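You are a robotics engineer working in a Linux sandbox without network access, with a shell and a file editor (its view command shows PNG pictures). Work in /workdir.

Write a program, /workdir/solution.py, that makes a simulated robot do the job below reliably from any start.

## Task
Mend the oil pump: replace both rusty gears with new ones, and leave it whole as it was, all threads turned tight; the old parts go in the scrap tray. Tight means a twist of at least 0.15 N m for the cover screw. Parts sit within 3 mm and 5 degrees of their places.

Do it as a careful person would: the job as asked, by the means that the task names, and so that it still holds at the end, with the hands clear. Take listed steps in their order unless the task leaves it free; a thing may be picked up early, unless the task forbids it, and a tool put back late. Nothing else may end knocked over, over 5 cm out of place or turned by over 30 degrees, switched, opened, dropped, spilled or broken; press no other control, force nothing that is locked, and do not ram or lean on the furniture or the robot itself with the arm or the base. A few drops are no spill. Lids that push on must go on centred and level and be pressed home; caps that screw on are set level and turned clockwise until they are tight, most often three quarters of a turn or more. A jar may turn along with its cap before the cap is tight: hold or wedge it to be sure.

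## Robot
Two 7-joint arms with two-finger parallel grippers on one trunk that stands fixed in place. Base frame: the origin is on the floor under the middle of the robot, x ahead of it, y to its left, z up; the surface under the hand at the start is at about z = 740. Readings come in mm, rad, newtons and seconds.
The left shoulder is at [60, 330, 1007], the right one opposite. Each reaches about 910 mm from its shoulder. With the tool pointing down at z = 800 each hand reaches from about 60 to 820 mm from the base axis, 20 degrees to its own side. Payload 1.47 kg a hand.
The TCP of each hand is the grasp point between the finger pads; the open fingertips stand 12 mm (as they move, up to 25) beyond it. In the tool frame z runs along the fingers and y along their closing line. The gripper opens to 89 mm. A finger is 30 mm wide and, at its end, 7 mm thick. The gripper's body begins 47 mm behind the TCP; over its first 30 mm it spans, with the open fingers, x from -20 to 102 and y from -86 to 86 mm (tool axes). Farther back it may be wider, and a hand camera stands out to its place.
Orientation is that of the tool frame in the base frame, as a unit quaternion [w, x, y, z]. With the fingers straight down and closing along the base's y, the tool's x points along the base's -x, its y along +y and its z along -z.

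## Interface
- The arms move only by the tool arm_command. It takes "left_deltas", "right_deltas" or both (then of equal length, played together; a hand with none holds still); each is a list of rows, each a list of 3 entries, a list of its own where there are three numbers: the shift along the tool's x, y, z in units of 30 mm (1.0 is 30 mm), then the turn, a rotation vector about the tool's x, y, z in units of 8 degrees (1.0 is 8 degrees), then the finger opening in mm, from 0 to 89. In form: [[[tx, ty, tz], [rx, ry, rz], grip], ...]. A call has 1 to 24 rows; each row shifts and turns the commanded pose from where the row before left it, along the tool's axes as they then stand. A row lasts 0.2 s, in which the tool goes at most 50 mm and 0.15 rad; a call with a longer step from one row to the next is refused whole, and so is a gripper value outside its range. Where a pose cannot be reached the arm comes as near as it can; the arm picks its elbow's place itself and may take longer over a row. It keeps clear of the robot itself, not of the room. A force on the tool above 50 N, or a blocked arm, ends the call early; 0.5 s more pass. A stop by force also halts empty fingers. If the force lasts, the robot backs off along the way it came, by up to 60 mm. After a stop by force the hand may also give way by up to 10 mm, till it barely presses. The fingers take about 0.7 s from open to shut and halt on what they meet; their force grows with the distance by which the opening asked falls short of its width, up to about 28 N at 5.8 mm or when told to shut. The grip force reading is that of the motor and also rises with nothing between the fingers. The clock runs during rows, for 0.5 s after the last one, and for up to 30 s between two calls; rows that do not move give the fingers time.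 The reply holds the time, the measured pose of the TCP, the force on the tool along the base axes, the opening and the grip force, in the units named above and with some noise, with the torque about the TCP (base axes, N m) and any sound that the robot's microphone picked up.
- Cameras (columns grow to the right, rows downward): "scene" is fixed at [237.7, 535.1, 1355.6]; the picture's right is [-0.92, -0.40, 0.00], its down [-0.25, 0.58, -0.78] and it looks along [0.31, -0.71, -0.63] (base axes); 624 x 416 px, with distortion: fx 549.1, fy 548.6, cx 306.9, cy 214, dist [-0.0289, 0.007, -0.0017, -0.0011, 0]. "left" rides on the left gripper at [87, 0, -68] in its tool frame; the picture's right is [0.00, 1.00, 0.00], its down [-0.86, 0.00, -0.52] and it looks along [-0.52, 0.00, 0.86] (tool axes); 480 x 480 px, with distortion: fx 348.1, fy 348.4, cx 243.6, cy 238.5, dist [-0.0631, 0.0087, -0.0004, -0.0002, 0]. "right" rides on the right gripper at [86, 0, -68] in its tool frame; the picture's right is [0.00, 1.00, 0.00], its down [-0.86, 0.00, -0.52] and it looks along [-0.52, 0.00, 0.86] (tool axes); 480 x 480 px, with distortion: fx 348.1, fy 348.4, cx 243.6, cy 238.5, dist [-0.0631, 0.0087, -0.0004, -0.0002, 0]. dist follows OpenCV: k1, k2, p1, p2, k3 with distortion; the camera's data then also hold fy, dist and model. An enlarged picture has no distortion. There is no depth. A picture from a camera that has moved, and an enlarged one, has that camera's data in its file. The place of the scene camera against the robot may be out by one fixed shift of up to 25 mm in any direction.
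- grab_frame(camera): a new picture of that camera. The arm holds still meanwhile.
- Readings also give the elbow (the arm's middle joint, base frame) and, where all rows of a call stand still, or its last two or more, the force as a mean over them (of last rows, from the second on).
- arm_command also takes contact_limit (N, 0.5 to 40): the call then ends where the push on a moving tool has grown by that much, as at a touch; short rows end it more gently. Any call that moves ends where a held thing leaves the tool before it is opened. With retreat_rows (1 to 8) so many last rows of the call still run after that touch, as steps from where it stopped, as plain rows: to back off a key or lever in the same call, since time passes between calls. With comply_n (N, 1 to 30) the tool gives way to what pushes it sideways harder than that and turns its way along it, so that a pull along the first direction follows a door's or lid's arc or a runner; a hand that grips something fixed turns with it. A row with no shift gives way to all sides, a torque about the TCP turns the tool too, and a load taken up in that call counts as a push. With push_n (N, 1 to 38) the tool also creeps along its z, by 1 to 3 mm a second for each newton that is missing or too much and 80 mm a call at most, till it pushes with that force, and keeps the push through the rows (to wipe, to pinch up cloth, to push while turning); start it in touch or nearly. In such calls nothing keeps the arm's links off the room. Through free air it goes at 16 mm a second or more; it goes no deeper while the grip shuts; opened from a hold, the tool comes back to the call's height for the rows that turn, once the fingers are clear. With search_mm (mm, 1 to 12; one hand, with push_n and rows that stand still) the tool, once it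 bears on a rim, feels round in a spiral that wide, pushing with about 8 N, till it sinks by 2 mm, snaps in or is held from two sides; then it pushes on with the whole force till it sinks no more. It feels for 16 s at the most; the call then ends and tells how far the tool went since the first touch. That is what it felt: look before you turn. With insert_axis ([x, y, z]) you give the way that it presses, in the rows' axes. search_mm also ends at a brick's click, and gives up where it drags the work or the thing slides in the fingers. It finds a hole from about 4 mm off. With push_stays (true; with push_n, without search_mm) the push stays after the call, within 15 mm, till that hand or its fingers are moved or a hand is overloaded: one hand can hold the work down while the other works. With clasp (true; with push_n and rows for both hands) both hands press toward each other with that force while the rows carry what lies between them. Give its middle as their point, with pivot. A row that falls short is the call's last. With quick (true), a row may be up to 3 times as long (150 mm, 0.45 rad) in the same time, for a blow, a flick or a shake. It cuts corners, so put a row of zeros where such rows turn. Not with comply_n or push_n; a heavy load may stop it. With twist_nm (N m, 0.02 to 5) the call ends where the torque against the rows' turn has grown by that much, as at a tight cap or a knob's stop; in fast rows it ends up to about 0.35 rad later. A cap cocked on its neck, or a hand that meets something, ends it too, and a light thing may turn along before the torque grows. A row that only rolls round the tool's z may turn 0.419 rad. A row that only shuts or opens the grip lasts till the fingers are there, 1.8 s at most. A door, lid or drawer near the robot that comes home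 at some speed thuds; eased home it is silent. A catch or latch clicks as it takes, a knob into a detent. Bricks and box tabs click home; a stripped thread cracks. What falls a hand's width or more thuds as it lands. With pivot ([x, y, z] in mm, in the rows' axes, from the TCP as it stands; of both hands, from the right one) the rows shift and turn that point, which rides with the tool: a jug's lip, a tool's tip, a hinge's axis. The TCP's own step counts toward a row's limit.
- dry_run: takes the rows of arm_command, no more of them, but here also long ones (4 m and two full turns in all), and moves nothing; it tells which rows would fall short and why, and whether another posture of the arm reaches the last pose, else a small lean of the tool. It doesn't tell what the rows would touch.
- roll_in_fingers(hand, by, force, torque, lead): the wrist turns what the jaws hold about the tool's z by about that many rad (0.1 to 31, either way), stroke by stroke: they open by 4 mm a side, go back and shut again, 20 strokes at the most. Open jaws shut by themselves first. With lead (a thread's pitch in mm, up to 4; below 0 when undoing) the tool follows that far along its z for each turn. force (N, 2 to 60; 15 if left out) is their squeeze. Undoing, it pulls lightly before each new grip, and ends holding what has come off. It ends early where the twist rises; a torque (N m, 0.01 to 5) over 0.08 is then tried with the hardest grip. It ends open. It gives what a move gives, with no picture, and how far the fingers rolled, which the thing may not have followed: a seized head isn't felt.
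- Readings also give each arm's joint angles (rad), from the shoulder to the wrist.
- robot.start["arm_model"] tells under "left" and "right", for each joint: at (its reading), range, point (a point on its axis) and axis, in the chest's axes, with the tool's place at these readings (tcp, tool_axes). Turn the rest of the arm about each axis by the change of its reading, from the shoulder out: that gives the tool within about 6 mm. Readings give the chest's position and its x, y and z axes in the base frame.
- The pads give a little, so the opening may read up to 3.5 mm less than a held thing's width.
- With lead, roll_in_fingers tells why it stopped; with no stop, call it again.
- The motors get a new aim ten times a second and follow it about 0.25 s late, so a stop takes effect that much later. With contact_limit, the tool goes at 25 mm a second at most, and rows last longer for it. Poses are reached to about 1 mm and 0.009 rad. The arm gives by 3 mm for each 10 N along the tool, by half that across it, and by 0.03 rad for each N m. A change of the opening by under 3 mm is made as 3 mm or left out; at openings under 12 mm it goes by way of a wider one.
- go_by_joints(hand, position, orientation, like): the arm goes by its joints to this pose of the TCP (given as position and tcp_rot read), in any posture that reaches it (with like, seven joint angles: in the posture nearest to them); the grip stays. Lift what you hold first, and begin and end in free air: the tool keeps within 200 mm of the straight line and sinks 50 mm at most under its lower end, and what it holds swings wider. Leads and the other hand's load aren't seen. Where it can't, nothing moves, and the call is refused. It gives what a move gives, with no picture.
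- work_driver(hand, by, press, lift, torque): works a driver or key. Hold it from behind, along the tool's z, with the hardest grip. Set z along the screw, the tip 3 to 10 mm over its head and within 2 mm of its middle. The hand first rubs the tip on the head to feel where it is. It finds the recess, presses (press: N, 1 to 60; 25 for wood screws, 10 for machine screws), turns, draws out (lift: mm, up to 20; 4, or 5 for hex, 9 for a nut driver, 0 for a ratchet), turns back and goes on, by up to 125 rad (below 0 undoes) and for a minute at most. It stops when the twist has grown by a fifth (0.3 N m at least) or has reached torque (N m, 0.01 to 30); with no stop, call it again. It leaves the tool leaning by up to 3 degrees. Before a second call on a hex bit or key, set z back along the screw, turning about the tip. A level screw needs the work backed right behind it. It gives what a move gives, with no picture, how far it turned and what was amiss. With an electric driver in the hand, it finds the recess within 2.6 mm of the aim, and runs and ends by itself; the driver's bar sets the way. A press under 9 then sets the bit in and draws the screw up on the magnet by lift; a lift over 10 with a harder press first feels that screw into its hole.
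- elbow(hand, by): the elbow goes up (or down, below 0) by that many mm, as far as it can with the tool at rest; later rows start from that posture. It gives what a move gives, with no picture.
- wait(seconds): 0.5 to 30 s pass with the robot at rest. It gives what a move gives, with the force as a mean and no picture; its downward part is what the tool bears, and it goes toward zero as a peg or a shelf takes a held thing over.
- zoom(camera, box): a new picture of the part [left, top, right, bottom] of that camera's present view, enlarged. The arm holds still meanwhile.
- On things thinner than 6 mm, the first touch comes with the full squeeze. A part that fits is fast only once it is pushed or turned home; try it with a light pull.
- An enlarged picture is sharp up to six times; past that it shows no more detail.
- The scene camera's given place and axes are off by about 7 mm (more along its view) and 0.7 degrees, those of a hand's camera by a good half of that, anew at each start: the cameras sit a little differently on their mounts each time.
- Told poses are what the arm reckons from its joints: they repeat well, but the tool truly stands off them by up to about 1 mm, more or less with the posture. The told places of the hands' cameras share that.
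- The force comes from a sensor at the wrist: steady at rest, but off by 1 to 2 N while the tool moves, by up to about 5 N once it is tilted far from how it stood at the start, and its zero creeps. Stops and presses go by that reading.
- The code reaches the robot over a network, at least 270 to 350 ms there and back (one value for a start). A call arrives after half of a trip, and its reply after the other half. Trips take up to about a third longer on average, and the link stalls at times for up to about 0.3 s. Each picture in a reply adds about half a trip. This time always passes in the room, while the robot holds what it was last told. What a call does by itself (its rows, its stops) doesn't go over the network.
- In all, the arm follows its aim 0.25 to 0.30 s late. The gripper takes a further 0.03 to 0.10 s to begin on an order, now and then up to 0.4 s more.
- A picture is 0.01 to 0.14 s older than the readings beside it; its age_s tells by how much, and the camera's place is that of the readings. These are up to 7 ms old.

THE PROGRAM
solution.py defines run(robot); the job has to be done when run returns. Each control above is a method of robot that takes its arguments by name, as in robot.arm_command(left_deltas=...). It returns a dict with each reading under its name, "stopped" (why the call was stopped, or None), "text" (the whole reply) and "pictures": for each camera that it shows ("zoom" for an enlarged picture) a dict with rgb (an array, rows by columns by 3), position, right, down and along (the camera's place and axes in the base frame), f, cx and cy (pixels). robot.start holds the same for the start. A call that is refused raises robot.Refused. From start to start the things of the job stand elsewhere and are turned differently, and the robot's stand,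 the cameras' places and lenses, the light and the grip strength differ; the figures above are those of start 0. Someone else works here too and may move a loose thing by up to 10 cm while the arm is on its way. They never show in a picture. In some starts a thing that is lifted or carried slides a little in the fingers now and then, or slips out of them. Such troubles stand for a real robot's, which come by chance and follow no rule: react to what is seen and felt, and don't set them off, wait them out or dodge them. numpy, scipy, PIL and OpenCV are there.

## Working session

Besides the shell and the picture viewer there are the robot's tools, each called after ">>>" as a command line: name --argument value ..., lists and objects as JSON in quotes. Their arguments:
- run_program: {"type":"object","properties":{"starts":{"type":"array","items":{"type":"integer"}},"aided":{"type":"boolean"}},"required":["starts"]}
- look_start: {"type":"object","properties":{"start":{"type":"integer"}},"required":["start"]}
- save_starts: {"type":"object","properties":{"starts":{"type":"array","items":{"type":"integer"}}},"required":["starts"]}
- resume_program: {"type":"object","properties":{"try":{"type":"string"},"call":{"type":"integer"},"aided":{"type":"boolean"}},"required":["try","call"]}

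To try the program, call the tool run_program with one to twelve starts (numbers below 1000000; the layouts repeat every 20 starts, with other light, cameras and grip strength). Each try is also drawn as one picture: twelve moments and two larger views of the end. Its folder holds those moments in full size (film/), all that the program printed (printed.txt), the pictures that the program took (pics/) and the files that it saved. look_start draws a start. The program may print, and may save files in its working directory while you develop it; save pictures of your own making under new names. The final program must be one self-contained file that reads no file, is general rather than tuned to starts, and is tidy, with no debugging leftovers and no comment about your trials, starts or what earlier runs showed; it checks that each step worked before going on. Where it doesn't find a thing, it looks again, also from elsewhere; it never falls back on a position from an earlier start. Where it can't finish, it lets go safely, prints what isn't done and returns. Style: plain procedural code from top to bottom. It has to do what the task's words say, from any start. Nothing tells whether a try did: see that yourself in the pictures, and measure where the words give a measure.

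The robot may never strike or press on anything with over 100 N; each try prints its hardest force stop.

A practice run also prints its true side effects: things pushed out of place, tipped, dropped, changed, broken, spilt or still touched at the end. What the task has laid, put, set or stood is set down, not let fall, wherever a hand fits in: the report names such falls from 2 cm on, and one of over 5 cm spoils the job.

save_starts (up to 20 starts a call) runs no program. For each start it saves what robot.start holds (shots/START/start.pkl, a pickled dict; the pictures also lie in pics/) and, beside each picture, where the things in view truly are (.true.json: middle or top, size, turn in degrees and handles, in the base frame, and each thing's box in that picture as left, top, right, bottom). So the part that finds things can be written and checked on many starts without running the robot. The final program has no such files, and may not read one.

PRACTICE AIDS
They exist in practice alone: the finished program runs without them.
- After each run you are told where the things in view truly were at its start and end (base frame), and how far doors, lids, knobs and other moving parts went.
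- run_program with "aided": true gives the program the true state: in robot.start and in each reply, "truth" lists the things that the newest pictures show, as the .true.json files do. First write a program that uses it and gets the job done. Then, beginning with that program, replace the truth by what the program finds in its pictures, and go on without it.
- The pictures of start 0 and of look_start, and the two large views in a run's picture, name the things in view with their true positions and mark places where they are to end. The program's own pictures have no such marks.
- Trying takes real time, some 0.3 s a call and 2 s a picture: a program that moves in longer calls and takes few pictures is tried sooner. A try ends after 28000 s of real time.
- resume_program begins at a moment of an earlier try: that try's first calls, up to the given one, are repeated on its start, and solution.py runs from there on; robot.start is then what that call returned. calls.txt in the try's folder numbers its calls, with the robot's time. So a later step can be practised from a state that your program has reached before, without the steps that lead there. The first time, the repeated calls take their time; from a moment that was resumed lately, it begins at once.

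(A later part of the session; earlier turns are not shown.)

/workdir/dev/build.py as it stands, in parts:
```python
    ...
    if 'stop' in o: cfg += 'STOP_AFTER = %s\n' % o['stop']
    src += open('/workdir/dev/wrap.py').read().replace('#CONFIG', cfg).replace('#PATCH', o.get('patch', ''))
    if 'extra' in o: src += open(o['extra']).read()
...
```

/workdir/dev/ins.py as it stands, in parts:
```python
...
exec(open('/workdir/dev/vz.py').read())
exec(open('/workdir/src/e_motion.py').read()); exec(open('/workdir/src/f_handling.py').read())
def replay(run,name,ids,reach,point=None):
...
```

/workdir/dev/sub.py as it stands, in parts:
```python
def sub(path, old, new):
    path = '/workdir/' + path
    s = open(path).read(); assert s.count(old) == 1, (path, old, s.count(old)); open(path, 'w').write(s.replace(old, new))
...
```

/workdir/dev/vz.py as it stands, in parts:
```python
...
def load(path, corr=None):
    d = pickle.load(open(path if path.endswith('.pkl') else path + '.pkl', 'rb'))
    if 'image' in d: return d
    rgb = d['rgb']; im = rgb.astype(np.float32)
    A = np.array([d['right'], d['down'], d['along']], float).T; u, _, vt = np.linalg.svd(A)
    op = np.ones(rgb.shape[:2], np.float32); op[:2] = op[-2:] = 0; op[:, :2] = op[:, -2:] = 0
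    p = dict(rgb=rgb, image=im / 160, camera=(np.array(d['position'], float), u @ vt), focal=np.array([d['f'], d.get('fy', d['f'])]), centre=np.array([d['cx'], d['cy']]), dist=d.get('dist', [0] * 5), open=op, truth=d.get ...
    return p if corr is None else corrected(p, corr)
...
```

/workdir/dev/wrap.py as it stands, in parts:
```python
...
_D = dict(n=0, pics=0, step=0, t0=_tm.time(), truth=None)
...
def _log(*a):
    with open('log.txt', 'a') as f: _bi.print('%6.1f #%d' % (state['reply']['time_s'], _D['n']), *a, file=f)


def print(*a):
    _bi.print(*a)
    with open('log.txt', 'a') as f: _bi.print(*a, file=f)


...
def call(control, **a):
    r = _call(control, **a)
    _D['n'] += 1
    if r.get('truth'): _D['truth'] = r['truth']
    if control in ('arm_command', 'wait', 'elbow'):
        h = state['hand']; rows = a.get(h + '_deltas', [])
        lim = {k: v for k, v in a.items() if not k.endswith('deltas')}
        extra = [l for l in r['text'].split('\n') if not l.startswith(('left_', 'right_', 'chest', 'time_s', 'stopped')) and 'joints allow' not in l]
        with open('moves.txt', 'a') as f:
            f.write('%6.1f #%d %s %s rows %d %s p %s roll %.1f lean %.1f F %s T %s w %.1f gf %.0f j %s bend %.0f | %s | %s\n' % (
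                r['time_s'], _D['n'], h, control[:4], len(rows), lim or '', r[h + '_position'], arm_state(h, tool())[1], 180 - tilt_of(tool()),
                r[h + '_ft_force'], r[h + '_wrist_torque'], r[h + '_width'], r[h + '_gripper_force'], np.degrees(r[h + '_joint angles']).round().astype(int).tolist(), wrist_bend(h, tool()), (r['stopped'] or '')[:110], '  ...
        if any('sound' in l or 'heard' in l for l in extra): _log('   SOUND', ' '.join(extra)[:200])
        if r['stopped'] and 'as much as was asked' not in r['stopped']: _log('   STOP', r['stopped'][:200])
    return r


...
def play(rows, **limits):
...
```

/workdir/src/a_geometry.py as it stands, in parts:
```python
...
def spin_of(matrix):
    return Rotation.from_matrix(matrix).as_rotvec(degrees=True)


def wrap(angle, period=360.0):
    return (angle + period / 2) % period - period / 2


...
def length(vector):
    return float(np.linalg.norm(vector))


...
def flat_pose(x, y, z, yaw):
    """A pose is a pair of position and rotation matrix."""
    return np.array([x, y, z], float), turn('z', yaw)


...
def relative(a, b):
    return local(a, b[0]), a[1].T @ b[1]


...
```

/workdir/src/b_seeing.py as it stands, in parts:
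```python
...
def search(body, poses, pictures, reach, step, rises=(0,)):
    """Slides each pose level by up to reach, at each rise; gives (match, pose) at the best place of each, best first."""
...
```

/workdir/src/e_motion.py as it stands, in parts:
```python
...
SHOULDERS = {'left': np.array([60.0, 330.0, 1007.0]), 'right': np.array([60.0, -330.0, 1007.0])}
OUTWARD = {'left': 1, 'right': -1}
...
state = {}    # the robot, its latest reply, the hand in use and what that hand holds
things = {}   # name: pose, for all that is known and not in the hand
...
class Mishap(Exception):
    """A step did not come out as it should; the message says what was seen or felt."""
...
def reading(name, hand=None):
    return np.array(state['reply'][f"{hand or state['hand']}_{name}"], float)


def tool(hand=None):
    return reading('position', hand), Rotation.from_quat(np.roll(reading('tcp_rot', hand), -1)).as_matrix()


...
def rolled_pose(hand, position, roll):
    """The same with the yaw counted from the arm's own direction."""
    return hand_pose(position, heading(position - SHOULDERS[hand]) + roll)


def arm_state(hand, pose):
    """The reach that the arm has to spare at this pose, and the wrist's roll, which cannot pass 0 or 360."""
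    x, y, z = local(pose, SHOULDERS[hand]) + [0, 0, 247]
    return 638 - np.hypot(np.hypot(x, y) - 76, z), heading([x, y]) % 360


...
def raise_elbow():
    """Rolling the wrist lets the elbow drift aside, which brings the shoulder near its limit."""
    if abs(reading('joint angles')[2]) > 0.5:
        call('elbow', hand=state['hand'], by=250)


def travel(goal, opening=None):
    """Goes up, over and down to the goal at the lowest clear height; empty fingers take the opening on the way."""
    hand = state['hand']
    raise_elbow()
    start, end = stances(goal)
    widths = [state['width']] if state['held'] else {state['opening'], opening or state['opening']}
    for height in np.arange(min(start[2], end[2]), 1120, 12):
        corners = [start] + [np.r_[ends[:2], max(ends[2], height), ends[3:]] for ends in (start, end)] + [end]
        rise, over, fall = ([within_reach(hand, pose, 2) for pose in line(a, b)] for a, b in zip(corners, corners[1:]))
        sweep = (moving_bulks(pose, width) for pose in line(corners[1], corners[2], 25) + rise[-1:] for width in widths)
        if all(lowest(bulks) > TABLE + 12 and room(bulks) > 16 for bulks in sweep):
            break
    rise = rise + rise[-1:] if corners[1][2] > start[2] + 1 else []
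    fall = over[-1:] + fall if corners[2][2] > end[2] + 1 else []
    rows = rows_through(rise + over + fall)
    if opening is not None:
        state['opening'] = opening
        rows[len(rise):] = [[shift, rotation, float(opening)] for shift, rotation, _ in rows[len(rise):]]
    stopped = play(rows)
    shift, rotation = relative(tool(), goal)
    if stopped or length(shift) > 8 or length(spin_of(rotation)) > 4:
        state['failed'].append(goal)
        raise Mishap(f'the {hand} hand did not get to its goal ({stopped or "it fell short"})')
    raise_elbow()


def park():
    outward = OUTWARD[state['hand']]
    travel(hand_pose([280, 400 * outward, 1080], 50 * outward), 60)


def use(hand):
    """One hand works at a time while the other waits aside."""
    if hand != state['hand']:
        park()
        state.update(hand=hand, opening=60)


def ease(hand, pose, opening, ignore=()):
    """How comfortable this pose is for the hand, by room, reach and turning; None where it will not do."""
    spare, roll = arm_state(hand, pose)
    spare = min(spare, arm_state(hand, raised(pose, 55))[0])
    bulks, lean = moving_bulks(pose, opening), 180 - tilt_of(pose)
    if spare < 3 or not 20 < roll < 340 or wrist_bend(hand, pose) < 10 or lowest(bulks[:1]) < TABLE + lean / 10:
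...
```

```bash
cd /workdir && cp -r src src_bak_ctx10 && python3 - <<'E'
import pickle,glob,numpy as np
from scipy.spatial.transform import Rotation as R
f=sorted(glob.glob('shots/*/start.pkl'))[0]
s=pickle.load(open(f,'rb')); m=s['arm_model']['right']
def fk(q):
    p=np.array(m['tcp'],float); A=np.array(m['tool_axes']).T
    for i in range(6,-1,-1):
        r=R.from_rotvec(np.array(m['axis'][i])*(q[i]-m['at'][i])).as_matrix(); o=np.array(m['point'][i])
        p=o+r@(p-o); A=r@A
    return p+[0,0,1006.8],A
for j2 in (-10,0,5,10,15):
  for j4 in (80,85,90,95,100,105,110):
    best=min(range(0,150),key=lambda j6: fk(np.radians([0,j2,0,j4,0,j6,0]))[1][2,2])
    print(j2,j4,best,fk(np.radians([0,j2,0,j4,0,best,0]))[0].round())
E
for r in 032_start43 032_start52 032_start54 032_start56 033_start61 034_start81 034_start88 039_start95 041_start126; do python3 - $r <<'E'
import re,sys
prev={}
for l in open('/workdir/runs/%s/moves.txt'%sys.argv[1]):
    m=re.search(r'#(\d+) (\w+) (\w+).* p (\[.*?\]) roll (\S+).* j (\[.*?\])',l)
    if not m: continue
    j=eval(m[6]); h=m[2]
    if h in prev and (abs(j[2])>90)!=(abs(prev[h][1][2])>90): print(sys.argv[1],m[1],h,m[3],prev[h],'->',m[4],m[5],j)
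    prev[h]=(m[4]+' '+m[5],j)
E
done
```

```text
-10 80 110 [ 432. -330. 1248.]
-10 85 105 [ 448. -330. 1221.]
-10 90 100 [ 461. -330. 1193.]
-10 95 95 [ 471. -330. 1165.]
-10 100 90 [ 479. -330. 1135.]
-10 105 85 [ 485. -330. 1105.]
-10 110 80 [ 488. -330. 1075.]
0 80 100 [ 512. -330. 1189.]
0 85 95 [ 523. -330. 1160.]
0 90 90 [ 531. -330. 1131.]
0 95 85 [ 536. -330. 1100.]
0 100 80 [ 539. -330. 1070.]
0 105 75 [ 539. -330. 1039.]
0 110 70 [ 537. -330. 1009.]
5 80 95 [ 548. -330. 1154.]
5 85 90 [ 556. -330. 1125.]
5 90 85 [ 562. -330. 1095.]
5 95 80 [ 565. -330. 1064.]
5 100 75 [ 565. -330. 1034.]
5 105 70 [ 562. -330. 1003.]
5 110 65 [ 557. -330.  973.]
10 80 90 [ 581. -330. 1117.]
10 85 85 [ 587. -330. 1087.]
10 90 80 [ 589. -330. 1056.]
10 95 75 [ 590. -330. 1026.]
10 100 70 [ 587. -330.  995.]
10 105 65 [ 582. -330.  965.]
10 110 60 [ 574. -330.  935.]
15 80 85 [ 611. -330. 1077.]
15 85 80 [ 613. -330. 1046.]
15 90 75 [ 613. -330. 1016.]
15 95 70 [ 611. -330.  985.]
15 100 65 [ 606. -330.  955.]
15 105 60 [ 598. -330.  925.]
15 110 55 [ 588. -330.  896.]
032_start43 88 left arm_ ('[280.4, 399.9, 1082.2] 32.4', [-27, -49, 6, 136, 4, 92, -153]) -> [437.3, -176.4, 862.7] 147.8 [-88, -55, 119, 79, 48, 74, -57]
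032_start52 112 left arm_ ('[499.7, 124.8, 898.4] 85.5', [131, -46, -92, 116, -49, 70, -60]) -> [500.0, 124.1, 897.9] 55.9 [132, -52, -89, 115, -54, 75, -87]
032_start52 113 left arm_ ('[500.0, 124.1, 897.9] 55.9', [132, -52, -89, 115, -54, 75, -87]) -> [500.4, 124.6, 897.9] 325.5 [155, -12, -128, 120, -12, 54, 154]
032_start52 117 left arm_ ('[499.8, 125.2, 924.0] 147.7', [131, -26, -98, 116, -29, 63, -11]) -> [499.6, 125.2, 924.8] 75.0 [130, -42, -90, 115, -44, 72, -73]
032_start52 118 left elbo ('[499.6, 125.2, 924.8] 75.0', [130, -42, -90, 115, -44, 72, -73]) -> [499.9, 125.3, 925.3] 74.7 [152, -9, -125, 117, -9, 58, -99]
032_start52 145 left arm_ ('[500.0, 35.4, 897.0] 333.9', [163, -26, -122, 109, -26, 59, 172]) -> [499.7, 35.8, 897.3] 93.8 [149, -61, -90, 105, -61, 83, -48]
032_start52 146 left arm_ ('[499.7, 35.8, 897.3] 93.8', [149, -61, -90, 105, -61, 83, -48]) -> [499.7, 35.0, 897.9] 333.7 [162, -26, -121, 109, -27, 59, 172]
032_start52 147 left arm_ ('[499.7, 35.0, 897.9] 333.7', [162, -26, -121, 109, -27, 59, 172]) -> [499.6, 35.6, 898.1] 93.9 [149, -61, -90, 105, -62, 83, -47]
032_start52 149 left arm_ ('[499.6, 35.7, 898.1] 63.9', [149, -64, -87, 105, -65, 86, -76]) -> [500.2, 35.3, 898.0] 333.8 [161, -27, -120, 109, -27, 60, 173]
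032_start52 153 left arm_ ('[499.8, 36.3, 924.1] 155.7', [150, -46, -97, 104, -48, 76, 7]) -> [499.4, 35.6, 925.2] 75.1 [149, -58, -88, 103, -59, 85, -68]
032_start52 154 left elbo ('[499.4, 35.6, 925.2] 75.1', [149, -58, -88, 103, -59, 85, -68]) -> [499.7, 36.0, 924.9] 74.7 [166, -22, -125, 107, -20, 62, -91]
032_start52 205 left arm_ ('[365.4, 136.2, 1030.1] 110.1', [173, 28, -148, 128, 15, 76, -84]) -> [366.8, 134.7, 793.3] 124.1 [124, 11, -89, 150, 22, 32, -72]
032_start52 206 left elbo ('[366.8, 134.7, 793.3] 124.1', [124, 11, -89, 150, 22, 32, -72]) -> [367.2, 134.7, 793.1] 123.9 [126, 4, -93, 151, 8, 29, -62]
032_start52 211 left arm_ ('[366.4, 136.5, 793.1] 124.0', [127, 4, -93, 151, 8, 30, -62]) -> [366.3, 136.8, 762.7] 123.7 [98, 13, -61, 150, 27, 26, -75]
032_start52 213 left arm_ ('[366.2, 136.9, 762.9] 123.7', [98, 13, -61, 150, 26, 26, -75]) -> [365.1, 136.5, 799.4] 124.0 [130, 12, -95, 150, 22, 33, -73]
032_start52 404 left arm_ ('[499.8, 124.4, 894.5] 327.2', [151, -14, -123, 120, -14, 54, 158]) -> [499.8, 124.6, 893.7] 86.8 [131, -50, -90, 116, -53, 73, -56]
032_start52 405 left arm_ ('[499.8, 124.6, 893.7] 86.8', [131, -50, -90, 116, -53, 73, -56]) -> [499.9, 124.4, 893.6] 327.4 [151, -14, -123, 120, -14, 53, 158]
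032_start52 406 left arm_ ('[499.9, 124.4, 893.6] 327.4', [151, -14, -123, 120, -14, 53, 158]) -> [499.9, 124.7, 892.6] 86.8 [132, -51, -90, 116, -54, 74, -56]
032_start52 407 left arm_ ('[499.9, 124.7, 892.6] 86.8', [132, -51, -90, 116, -54, 74, -56]) -> [499.6, 124.5, 892.5] 327.2 [151, -14, -123, 120, -15, 53, 158]
032_start52 408 left arm_ ('[499.6, 124.5, 892.5] 327.2', [151, -14, -123, 120, -15, 53, 158]) -> [499.7, 124.6, 892.2] 86.9 [132, -52, -90, 116, -55, 74, -55]
032_start52 409 left arm_ ('[499.7, 124.6, 892.2] 86.9', [132, -52, -90, 116, -55, 74, -55]) -> [500.1, 124.3, 892.1] 327.2 [151, -14, -123, 120, -15, 54, 158]
032_start52 410 left arm_ ('[500.1, 124.3, 892.1] 327.2', [151, -14, -123, 120, -15, 54, 158]) -> [499.7, 124.5, 891.4] 87.1 [132, -52, -90, 116, -55, 74, -55]
032_start52 411 left arm_ ('[499.7, 124.5, 891.4] 87.1', [132, -52, -90, 116, -55, 74, -55]) -> [500.1, 124.1, 891.4] 326.9 [151, -14, -124, 120, -15, 53, 158]
032_start52 412 left arm_ ('[500.1, 124.1, 891.4] 326.9', [151, -14, -124, 120, -15, 53, 158]) -> [500.0, 125.0, 890.4] 87.0 [132, -53, -90, 116, -55, 75, -55]
032_start52 413 left arm_ ('[500.0, 125.0, 890.4] 87.0', [132, -53, -90, 116, -55, 75, -55]) -> [500.4, 123.9, 890.5] 327.2 [151, -15, -123, 120, -16, 54, 159]
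032_start52 433 left arm_ ('[499.7, 35.3, 897.8] 283.2', [159, -29, -118, 108, -29, 61, 123]) -> [500.0, 35.7, 897.5] 42.9 [149, -64, -88, 105, -64, 85, -97]
032_start52 434 left arm_ ('[500.0, 35.7, 897.5] 42.9', [149, -64, -88, 105, -64, 85, -97]) -> [499.5, 35.2, 897.3] 283.5 [160, -29, -118, 108, -29, 61, 123]
032_start52 435 left arm_ ('[499.5, 35.2, 897.3] 283.5', [160, -29, -118, 108, -29, 61, 123]) -> [500.1, 35.9, 896.6] 42.7 [149, -63, -88, 105, -64, 85, -98]
032_start52 436 left arm_ ('[500.1, 35.9, 896.6] 42.7', [149, -63, -88, 105, -64, 85, -98]) -> [499.5, 35.0, 896.2] 283.4 [160, -29, -118, 108, -30, 61, 124]
032_start52 437 left arm_ ('[499.5, 35.0, 896.2] 283.4', [160, -29, -118, 108, -30, 61, 124]) -> [500.0, 35.8, 895.6] 43.2 [149, -64, -88, 105, -64, 85, -97]
032_start52 438 left arm_ ('[500.0, 35.8, 895.6] 43.2', [149, -64, -88, 105, -64, 85, -97]) -> [499.4, 34.8, 895.4] 283.2 [160, -29, -118, 108, -29, 60, 123]
032_start52 439 left arm_ ('[499.4, 34.8, 895.4] 283.2', [160, -29, -118, 108, -29, 60, 123]) -> [500.1, 35.8, 894.5] 42.9 [149, -63, -89, 105, -64, 84, -98]
032_start52 440 left arm_ ('[500.1, 35.8, 894.5] 42.9', [149, -63, -89, 105, -64, 84, -98]) -> [499.4, 35.1, 894.7] 283.1 [160, -29, -118, 109, -29, 60, 123]
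032_start52 441 left arm_ ('[499.4, 35.1, 894.7] 283.1', [160, -29, -118, 109, -29, 60, 123]) -> [500.2, 35.7, 893.8] 43.4 [149, -63, -89, 105, -64, 84, -97]
032_start52 442 left arm_ ('[500.2, 35.7, 893.8] 43.4', [149, -63, -89, 105, -64, 84, -97]) -> [499.4, 35.0, 893.9] 283.3 [160, -28, -119, 109, -29, 60, 123]
032_start52 443 left arm_ ('[499.4, 35.0, 893.9] 283.3', [160, -28, -119, 109, -29, 60, 123]) -> [500.2, 35.6, 893.1] 43.1 [149, -63, -89, 105, -64, 84, -98]
032_start52 444 left arm_ ('[500.2, 35.6, 893.1] 43.1', [149, -63, -89, 105, -64, 84, -98]) -> [499.2, 34.9, 893.0] 283.6 [160, -29, -119, 109, -29, 60, 124]
032_start52 445 left arm_ ('[499.2, 34.9, 893.0] 283.6', [160, -29, -119, 109, -29, 60, 124]) -> [500.3, 35.9, 892.1] 43.0 [149, -62, -90, 105, -63, 83, -98]
032_start52 446 left arm_ ('[500.3, 35.9, 892.1] 43.0', [149, -62, -90, 105, -63, 83, -98]) -> [499.3, 35.0, 892.1] 283.1 [158, -31, -116, 109, -32, 60, 125]
032_start52 447 left arm_ ('[499.3, 35.0, 892.1] 283.1', [158, -31, -116, 109, -32, 60, 125]) -> [500.1, 35.8, 891.3] 43.2 [149, -64, -89, 105, -65, 85, -97]
032_start52 448 left arm_ ('[500.1, 35.8, 891.3] 43.2', [149, -64, -89, 105, -65, 85, -97]) -> [499.6, 34.8, 891.2] 283.2 [159, -30, -117, 109, -31, 60, 124]
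032_start52 449 left arm_ ('[499.6, 34.8, 891.2] 283.2', [159, -30, -117, 109, -31, 60, 124]) -> [500.2, 36.0, 890.5] 43.4 [149, -64, -88, 105, -65, 85, -96]
032_start52 450 left arm_ ('[500.2, 36.0, 890.5] 43.4', [149, -64, -88, 105, -65, 85, -96]) -> [499.2, 34.7, 890.5] 283.4 [159, -30, -117, 109, -31, 60, 125]
032_start52 463 left arm_ ('[500.2, 34.4, 924.8] 299.8', [174, -18, -136, 107, -15, 61, 130]) -> [369.0, -31.2, 902.8] 125.1 [153, -47, -89, 118, -50, 72, -19]
032_start52 464 left arm_ ('[369.0, -31.2, 902.8] 125.1', [153, -47, -89, 118, -50, 72, -19]) -> [351.9, -39.5, 864.8] 103.8 [157, -52, -92, 121, -57, 71, -37]
032_start52 472 left arm_ ('[352.0, -39.3, 814.8] 103.1', [170, -30, -116, 125, -38, 47, -50]) -> [279.2, 398.1, 1082.2] 33.0 [72, -79, -32, 131, -38, 120, -85]
032_start54 155 left arm_ ('[280.3, 400.4, 1079.2] 32.2', [-20, -48, 1, 137, 1, 92, -149]) -> [317.1, -70.6, 863.2] 134.4 [-51, -34, 102, 122, 40, 58, -74]
032_start54 170 left arm_ ('[499.3, 123.6, 890.6] 86.1', [-100, -15, 122, 120, 16, 53, -105]) -> [499.5, 123.8, 891.9] 326.2 [-81, -54, 89, 116, 56, 76, 107]
032_start54 171 left arm_ ('[499.5, 123.8, 891.9] 326.2', [-81, -54, 89, 116, 56, 76, 107]) -> [499.8, 124.2, 891.8] 86.1 [-99, -15, 121, 120, 16, 53, -105]
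032_start54 172 left arm_ ('[499.8, 124.2, 891.8] 86.1', [-99, -15, 121, 120, 16, 53, -105]) -> [499.4, 124.7, 892.3] 326.1 [-81, -54, 89, 116, 57, 76, 107]
032_start54 173 left arm_ ('[499.4, 124.7, 892.3] 326.1', [-81, -54, 89, 116, 57, 76, 107]) -> [499.7, 124.3, 892.4] 86.1 [-98, -15, 121, 120, 16, 53, -105]
032_start54 174 left arm_ ('[499.7, 124.3, 892.4] 86.1', [-98, -15, 121, 120, 16, 53, -105]) -> [499.7, 124.2, 893.3] 325.8 [-81, -54, 89, 116, 56, 76, 107]
032_start54 175 left arm_ ('[499.7, 124.2, 893.3] 325.8', [-81, -54, 89, 116, 56, 76, 107]) -> [499.8, 124.3, 893.4] 85.9 [-98, -15, 120, 120, 17, 54, -106]
032_start54 176 left arm_ ('[499.8, 124.3, 893.4] 85.9', [-98, -15, 120, 120, 17, 54, -106]) -> [499.6, 124.6, 894.2] 325.7 [-81, -54, 88, 116, 57, 76, 107]
032_start54 177 left arm_ ('[499.6, 124.6, 894.2] 325.7', [-81, -54, 88, 116, 57, 76, 107]) -> [499.3, 124.4, 894.4] 86.1 [-97, -15, 119, 120, 16, 53, -106]
032_start54 178 left arm_ ('[499.3, 124.4, 894.4] 86.1', [-97, -15, 119, 120, 16, 53, -106]) -> [499.8, 124.2, 894.9] 325.7 [-82, -54, 88, 116, 57, 77, 107]
032_start54 179 left arm_ ('[499.8, 124.2, 894.9] 325.7', [-82, -54, 88, 116, 57, 77, 107]) -> [499.7, 124.3, 895.0] 86.1 [-98, -15, 120, 120, 16, 54, -106]
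032_start54 180 left arm_ ('[499.7, 124.3, 895.0] 86.1', [-98, -15, 120, 120, 16, 54, -106]) -> [499.6, 124.2, 895.8] 325.8 [-81, -54, 88, 116, 57, 77, 107]
032_start54 181 left arm_ ('[499.6, 124.2, 895.8] 325.8', [-81, -54, 88, 116, 57, 77, 107]) -> [499.6, 124.1, 896.0] 85.8 [-97, -15, 119, 120, 16, 54, -106]
032_start54 182 left arm_ ('[499.6, 124.1, 896.0] 85.8', [-97, -15, 119, 120, 16, 54, -106]) -> [499.7, 124.1, 896.8] 325.7 [-81, -55, 88, 116, 57, 77, 107]
032_start54 183 left arm_ ('[499.7, 124.1, 896.8] 325.7', [-81, -55, 88, 116, 57, 77, 107]) -> [499.8, 124.1, 896.9] 86.0 [-97, -15, 119, 120, 16, 54, -106]
032_start54 184 left arm_ ('[499.8, 124.1, 896.9] 86.0', [-97, -15, 119, 120, 16, 54, -106]) -> [500.0, 124.3, 897.3] 326.0 [-82, -55, 88, 115, 57, 77, 107]
032_start54 185 left arm_ ('[500.0, 124.3, 897.3] 326.0', [-82, -55, 88, 115, 57, 77, 107]) -> [499.5, 124.2, 897.5] 85.9 [-96, -15, 119, 120, 16, 54, -106]
032_start54 189 left arm_ ('[499.5, 124.3, 898.1] 56.0', [-101, -13, 124, 120, 13, 54, -134]) -> [499.1, 124.3, 898.5] 326.1 [-81, -55, 87, 116, 57, 77, 107]
032_start54 191 left elbo ('[498.7, 124.5, 911.0] 326.2', [-81, -55, 86, 115, 56, 79, 107]) -> [498.8, 123.7, 910.8] 326.2 [-93, -14, 115, 118, 16, 56, 135]
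032_start56 286 right arm_ ('[387.9, -100.8, 871.7] 249.5', [5, -6, 29, 140, 4, 45, -73]) -> [387.9, -96.1, 849.6] 79.8 [-42, -61, 95, 138, 27, 48, 80]
033_start61 79 left arm_ ('[280.5, 400.7, 1080.0] 32.3', [144, 50, -169, 137, 8, 92, -159]) -> [451.4, -98.3, 864.8] 131.2 [98, 52, -70, 95, 51, 71, -79]
034_start81 76 left arm_ ('[279.7, 401.5, 1080.2] 31.4', [-25, -49, 4, 137, 3, 92, -153]) -> [453.1, -98.4, 864.6] 131.3 [-88, -42, 123, 96, 38, 64, -72]
034_start88 161 right arm_ ('[280.1, -399.0, 1080.8] 327.3', [5, -50, -13, 137, -10, 93, -134]) -> [420.5, -74.9, 864.4] 104.8 [-41, -58, 93, 144, 43, 30, 44]
034_start88 375 right arm_ ('[439.0, -257.5, 799.9] 108.9', [-94, -9, 107, 146, 15, 33, 60]) -> [600.8, -21.7, 849.5] 59.9 [-2, 45, 45, 84, -34, 65, 139]
039_start95 175 left arm_ ('[280.4, 401.2, 1081.3] 31.7', [-21, -48, 1, 137, 1, 92, -150]) -> [435.1, -37.3, 864.3] 155.0 [-81, -33, 118, 111, 35, 58, -49]
041_start126 292 right arm_ ('[279.2, -399.4, 1080.8] 327.7', [37, -60, -28, 135, -24, 101, -112]) -> [731.6, -347.3, 830.2] 331.5 [152, -59, -132, 65, -42, 72, -133]
041_start126 368 right arm_ ('[565.2, 70.2, 815.3] 124.5', [175, -81, -92, 75, -81, 89, 88]) -> [564.1, 70.9, 817.5] 123.7 [175, -83, -90, 76, -84, 92, 89]
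041_start126 369 right elbo ('[564.1, 70.9, 817.5] 123.7', [175, -83, -90, 76, -84, 92, 89]) -> [564.1, 70.8, 817.4] 123.7 [175, -82, -91, 76, -82, 90, 89]
```

```bash
cd /workdir && cat dev/sub.py && python3 - <<'E'
import sys; sys.path.insert(0,'dev')
from sub import *
p='src/e_motion.py'
sub(p,'''def travel(goal, opening=None):
    """Goes up, over and down to the goal at the lowest clear height; empty fingers take the opening on the way."""
''','''def go_across(goal, opening=None):
    """Goes up, over and down to the goal at the lowest clear height; empty fingers take the opening on the way."""
''')
sub(p,'''    stopped = play(rows)
    shift, rotation = relative(tool(), goal)
    if stopped or length(shift) > 8 or length(spin_of(rotation)) > 4:
        state['failed'].append(goal)
        raise Mishap(f'the {hand} hand did not get to its goal ({stopped or "it fell short"})')
    raise_elbow()
''','''    stopped = play(rows)
    if stopped:
        state['failed'].append(goal)
        raise Mishap(f'the {hand} hand was stopped on its way ({stopped})')
    raise_elbow()


def free_shoulder():
    """A shoulder that has wound half round is turned back high in the air, where the upper arm stands upright."""
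    hand = state['hand']
    go_across(rolled_pose(hand, SHOULDERS[hand] + [490, 0, 60], arm_state(hand, tool())[1]))
    call('go_by_joints', hand=hand, position=reading('position').tolist(), orientation=reading('tcp_rot').tolist(),
         like=[0, 0, 0, *reading('joint angles')[3:].tolist()])


def travel(goal, opening=None):
    go_across(goal, opening)
    if abs(reading('joint angles')[[0, 2]]).max() > 2:
        free_shoulder()
        go_across(goal)
    shift, rotation = relative(tool(), goal)
    if length(shift) > 8 or length(spin_of(rotation)) > 4:
        state['failed'].append(goal)
        raise Mishap(f"the {state['hand']} hand fell short of its goal")
''')
sub('dev/wrap.py',"if control in ('arm_command', 'wait', 'elbow'):","if control == 'go_by_joints': _log('   BYJOINTS', np.degrees(r[state['hand'] + '_joint angles']).round())\n    if control in ('arm_command', 'wait', 'elbow', 'go_by_joints'):")
E
cat > dev/x12.py <<'E'

def experiment():
    def J(): return np.degrees(reading('joint angles')).round().astype(int).tolist()
    def force(j):
        try:
            r = call('go_by_joints', hand=state['hand'], position=reading('position').tolist(), orientation=reading('tcp_rot').tolist(), like=[float(x) for x in np.radians(j)])
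            print('forced', j, '->', J(), round(r['time_s']))
        except state['robot'].Refused as e:
            print('refused', str(e)[:200])
    things['tray'] = flat_pose(550, 0, 900, 0)
    park(); state.update(hand='right', opening=89); park()
    for hand in ('right', 'left'):
        use(hand); o = OUTWARD[hand]
        for like, goal, roll in (([170, 0, -170], [567, -67 * o, 1000], 94), ([-170, 0, 170], [600, 420 * o, 1000], 300), ([170, 0, -170], [730, 340 * o, 1000], 331), ([-120, 0, 120], [400, -70 * o, 1000], 150), ([170, 0, -170], [280, 400 * o, 1080], 40)):
            go_across(rolled_pose(hand, SHOULDERS[hand] + [490, 0, 60], roll))
            force(like + J()[3:])
            try:
                n = _D['n']
                travel(rolled_pose(hand, np.array(goal, float), roll))
                print(' at', tool()[0].round(), J(), 'calls', _D['n'] - n)
            except Exception as e:
                print(' EXC', repr(e)[:300], J())
E
python3 dev/build.py dev exp=dev/x12.py
```

```text
def sub(path, old, new):
    path = '/workdir/' + path
    s = open(path).read(); assert s.count(old) == 1, (path, old, s.count(old)); open(path, 'w').write(s.replace(old, new))
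def between(path, a, b, new):
    path = '/workdir/' + path
    s = open(path).read(); i = s.index(a); j = s.index(b, i + 1) if b else len(s); open(path, 'w').write(s[:i] + new + s[j:])
1986 lines
```

>>> run_program --starts '[126]' --aided true

```text
start 126: the program ran to its end; ended at 178 s after 63 calls; force stops 0; side effects: none; picture: runs/042_start126/film.png
truly, at the start (base frame, mm): new gear middle [732.0, -345.0, 764.0], turned -171.0 degrees; new gear middle [532.0, -41.0, 758.0], turned 31.0 degrees; wear plate middle [650.0, -70.0, 799.0], turned -90.0 degrees; pump cover middle [650.0, -70.0, 817.0], turned -90.0 degrees; cover screw middle [650.0, -26.0, 806.0], turned -90.0 degrees; cover screw middle [650.0, -114.0, 806.0], turned -90.0 degrees; scrap tray top [665.0, 124.0, 744.0], turned -88.0 degrees; hex key middle [541.0, -185.0, 788.0], turned -90.0 degrees; key block middle [541.0, -185.0, 760.0], turned -90.0 degrees; scrap tray middle [665.0, 124.0, 755.0], turned -88.0 degrees; gear block middle [640.0, -245.0, 755.0], turned -90.0 degrees; rod flange nut middle [540.0, 360.0, 746.0], turned -73.0 degrees; copper bearing shell middle [628.0, 340.0, 760.0], turned 180.0 degrees; silver bearing shell middle [672.0, 340.0, 760.0], turned 180.0 degrees
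truly, at the end (base frame, mm): new gear middle [732.0, -345.0, 764.0], turned -171.0 degrees; new gear middle [532.0, -41.0, 758.0], turned 31.0 degrees; wear plate middle [650.0, -70.0, 799.0], turned -90.0 degrees; pump cover middle [650.0, -70.0, 817.0], turned -90.0 degrees; cover screw middle [650.0, -26.0, 806.0], turned -90.0 degrees; cover screw middle [650.0, -114.0, 806.0], turned -90.0 degrees; scrap tray top [665.0, 124.0, 744.0], turned -88.0 degrees; rod flange nut middle [540.0, 360.0, 746.0], turned -73.0 degrees; hex key middle [541.0, -185.0, 788.0], turned -90.0 degrees
forced [170, 0, -170, 98, -1, 80, 87] -> [-26, 3, 27, 98, -2, 80, 87] 19
 at [ 567.   68. 1000.] [22, 40, 29, 59, -18, 85, 94] calls 2
forced [-170, 0, 170, 98, 0, 80, -120] -> [21, 2, -22, 98, 1, 80, -121] 34
 at [ 600. -419. 1000.] [13, 16, -26, 94, 7, 73, -125] calls 1
forced [170, 0, -170, 98, 1, 80, -151] -> [-25, 2, 25, 98, -1, 80, -150] 42
 at [ 725. -340. 1001.] [-10, 47, 22, 45, -16, 90, -145] calls 1
forced [-120, 0, 120, 98, 0, 80, 30] -> [-114, -6, 111, 98, 5, 80, 26] 53
 at [400.  70. 998.] [22, 11, 30, 100, -6, 71, 34] calls 9
forced [170, 0, -170, 98, 0, 80, 140] -> [-25, 2, 26, 98, -1, 79, 141] 84
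 at [ 281. -400. 1080.] [-31, -49, 8, 137, 6, 92, 132] calls 1
forced [170, 0, -170, 98, 0, 80, -86] -> [-23, 2, 23, 99, -1, 79, -86] 106
 at [ 567.  -67. 1001.] [24, 39, 25, 58, -15, 85, -79] calls 2
forced [-170, 0, 170, 98, 0, 80, 120] -> [28, 2, -29, 98, 1, 80, 119] 124
 at [ 600.  420. 1000.] [19, 16, -33, 94, 9, 72, 114] calls 3
forced [170, 0, -170, 98, 1, 80, 150] -> [-34, 2, 35, 98, -2, 79, 152] 136
 at [ 724.  340. 1000.] [-13, 47, 28, 46, -20, 90, 158] calls 2
forced [-120, 0, 120, 98, -5, 80, -26] -> [-116, -6, 112, 97, 6, 81, -34] 149
 at [401. -70. 998.] [25, 11, 28, 100, -6, 71, -26] calls 8
forced [170, 0, -170, 98, 0, 80, -140] -> [-25, 2, 26, 98, -1, 80, -140] 174
 at [ 281.  401. 1082.] [-31, -49, 8, 136, 6, 92, -148] calls 1
```

```bash
cd /workdir && grep -n "BYJ" runs/042_start126/log.txt; cat > dev/x12.py <<'E'

def experiment():
    def J(): return np.degrees(reading('joint angles')).round().astype(int).tolist()
    def force(j):
        try:
            r = call('go_by_joints', hand=state['hand'], position=reading('position').tolist(), orientation=reading('tcp_rot').tolist(), like=[float(x) for x in np.radians(j)])
            print('forced', j, '->', J(), round(r['time_s']))
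        except state['robot'].Refused as e:
            print('refused', str(e)[:200])
    global raise_elbow
    keep = raise_elbow
    park(); state.update(hand='right', opening=89); park()
    for hand in ('right', 'left'):
        use(hand); o = OUTWARD[hand]
        for like, goal, roll in (([37, -60, -28], [567, -67 * o, 900], 94), ([-75, -60, 30], [600, 420 * o, 900], 300), ([50, -64, -40], [730, 340 * o, 900], 331), ([-80, -64, 40], [400, -70 * o, 900], 150), ([50, -64, -40], [280, 400 * o, 1080], 40)):
            park()
            force(like + J()[3:])
            raise_elbow = lambda: None
            try:
                go_across(rolled_pose(hand, np.array([720., 346 * o, 900]), 180 - 150 * o))
                raise_elbow = keep
                print(' out', J())
                n = _D['n']
                travel(rolled_pose(hand, np.array(goal, float), roll))
                print(' at', tool()[0].round(), J(), 'calls', _D['n'] - n)
            except Exception as e:
                raise_elbow = keep
                print(' EXC', repr(e)[:300], J())
E
python3 dev/build.py dev exp=dev/x12.py
```

```text
1:  18.6 #6    BYJOINTS [-26.   3.  27.  98.  -2.  80.  87.]
4:  33.6 #11    BYJOINTS [  21.    2.  -22.   98.    1.   80. -121.]
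7:  42.5 #14    BYJOINTS [ -25.    2.   25.   98.   -1.   80. -150.]
10:  52.8 #17    BYJOINTS [-114.   -6.  111.   98.    5.   80.   26.]
12:  69.2 #24    BYJOINTS [-5.  2.  5. 98.  0. 80. 30.]
14:  83.8 #29    BYJOINTS [-25.   2.  26.  98.  -1.  79. 141.]
17: 105.9 #35    BYJOINTS [-23.   2.  23.  99.  -1.  79. -86.]
20: 124.1 #40    BYJOINTS [ 28.   2. -29.  98.   1.  80. 119.]
23: 135.7 #47    BYJOINTS [-34.   2.  35.  98.  -2.  79. 152.]
26: 149.2 #52    BYJOINTS [-116.   -6.  112.   97.    6.   81.  -34.]
28: 163.3 #59    BYJOINTS [ -2.   2.   2.  98.   0.  80. -30.]
30: 174.4 #62    BYJOINTS [ -25.    2.   26.   98.   -1.   80. -140.]
1992 lines
```

>>> run_program --starts '[126]' --aided true

```text
start 126: the program ran to its end; ended at 204 s after 71 calls; force stops 0; side effects: none; picture: runs/043_start126/film.png
truly, at the start (base frame, mm): new gear middle [732.0, -345.0, 764.0], turned -171.0 degrees; new gear middle [532.0, -41.0, 758.0], turned 31.0 degrees; wear plate middle [650.0, -70.0, 799.0], turned -90.0 degrees; pump cover middle [650.0, -70.0, 817.0], turned -90.0 degrees; cover screw middle [650.0, -26.0, 806.0], turned -90.0 degrees; cover screw middle [650.0, -114.0, 806.0], turned -90.0 degrees; scrap tray top [665.0, 124.0, 744.0], turned -88.0 degrees; hex key middle [541.0, -185.0, 788.0], turned -90.0 degrees; key block middle [541.0, -185.0, 760.0], turned -90.0 degrees; scrap tray middle [665.0, 124.0, 755.0], turned -88.0 degrees; gear block middle [640.0, -245.0, 755.0], turned -90.0 degrees; rod flange nut middle [540.0, 360.0, 746.0], turned -73.0 degrees; copper bearing shell middle [628.0, 340.0, 760.0], turned 180.0 degrees; silver bearing shell middle [672.0, 340.0, 760.0], turned 180.0 degrees
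truly, at the end (base frame, mm): new gear middle [732.0, -345.0, 764.0], turned -171.0 degrees; new gear middle [532.0, -41.0, 758.0], turned 31.0 degrees; wear plate middle [650.0, -70.0, 799.0], turned -90.0 degrees; pump cover middle [650.0, -70.0, 817.0], turned -90.0 degrees; cover screw middle [650.0, -26.0, 806.0], turned -90.0 degrees; cover screw middle [650.0, -114.0, 806.0], turned -90.0 degrees; scrap tray top [665.0, 124.0, 744.0], turned -88.0 degrees; rod flange nut middle [540.0, 360.0, 746.0], turned -73.0 degrees; hex key middle [541.0, -185.0, 788.0], turned -90.0 degrees
forced [37, -60, -28, 136, -19, 97, -120] -> [32, -58, -26, 135, -22, 99, -116] 9
 out [24, 50, -44, 66, 33, 76, -166]
 at [566.  67. 900.] [51, 39, -19, 74, 13, 69, 79] calls 3
forced [-75, -60, 30, 137, -1, 92, -146] -> [-48, -53, 17, 137, 14, 94, -166] 30
 out [-22, 47, 34, 67, -25, 74, -138]
 at [ 601. -419.  899.] [-32, 20, 26, 105, -10, 57, -113] calls 2
forced [50, -64, -40, 136, 7, 92, -156] -> [21, -54, -21, 136, -17, 96, -124] 44
 out [17, 45, -29, 67, 21, 72, -160]
 at [ 730. -339.  900.] [11, 46, -20, 63, 15, 73, -158] calls 2
forced [-80, -64, 40, 136, -13, 94, -130] -> [-43, -50, 15, 136, 11, 94, -163] 56
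 out [-19, 45, 28, 67, -21, 73, -140]
 at [402.  71. 901.] [22, 17, 30, 110, -10, 56, 37] calls 2
forced [50, -64, -40, 136, -16, 96, -125] -> [37, -60, -28, 135, -24, 101, -113] 73
 out [25, 52, -48, 65, 37, 78, -167]
 at [ 279. -399. 1078.] [-11, -49, -4, 138, -3, 91, 144] calls 3
forced [37, -60, -28, 137, -10, 93, -133] -> [25, -56, -23, 136, -19, 97, -120] 101
 out [20, 48, -36, 66, 27, 75, -163]
 at [566. -66. 899.] [39, 38, -1, 75, 1, 67, -87] calls 2
forced [-75, -60, 30, 136, -17, 95, -125] -> [-38, -50, 12, 137, 9, 92, -160] 118
 out [-18, 45, 28, 67, -20, 72, -140]
 at [599. 420. 900.] [6, 19, -17, 105, 7, 57, 116] calls 2
forced [50, -64, -40, 135, -20, 98, -119] -> [40, -61, -29, 135, -25, 102, -111] 139
 out [150, -54, -128, 65, -40, 79, -132]
 at [730. 340. 900.] [0, 45, -1, 63, 1, 73, 150] calls 9
forced [-80, -64, 40, 137, -10, 93, -134] -> [-44, -52, 15, 137, 12, 94, -164] 176
 out [-20, 46, 31, 67, -22, 73, -139]
 at [398. -69. 901.] [21, 16, 30, 111, -10, 56, -23] calls 3
forced [50, -64, -40, 137, -13, 94, -130] -> [34, -59, -27, 136, -23, 100, -114] 193
 out [25, 51, -46, 66, 35, 77, -166]
 at [ 280.  401. 1078.] [-9, -49, -5, 137, -4, 92, -135] calls 2
```

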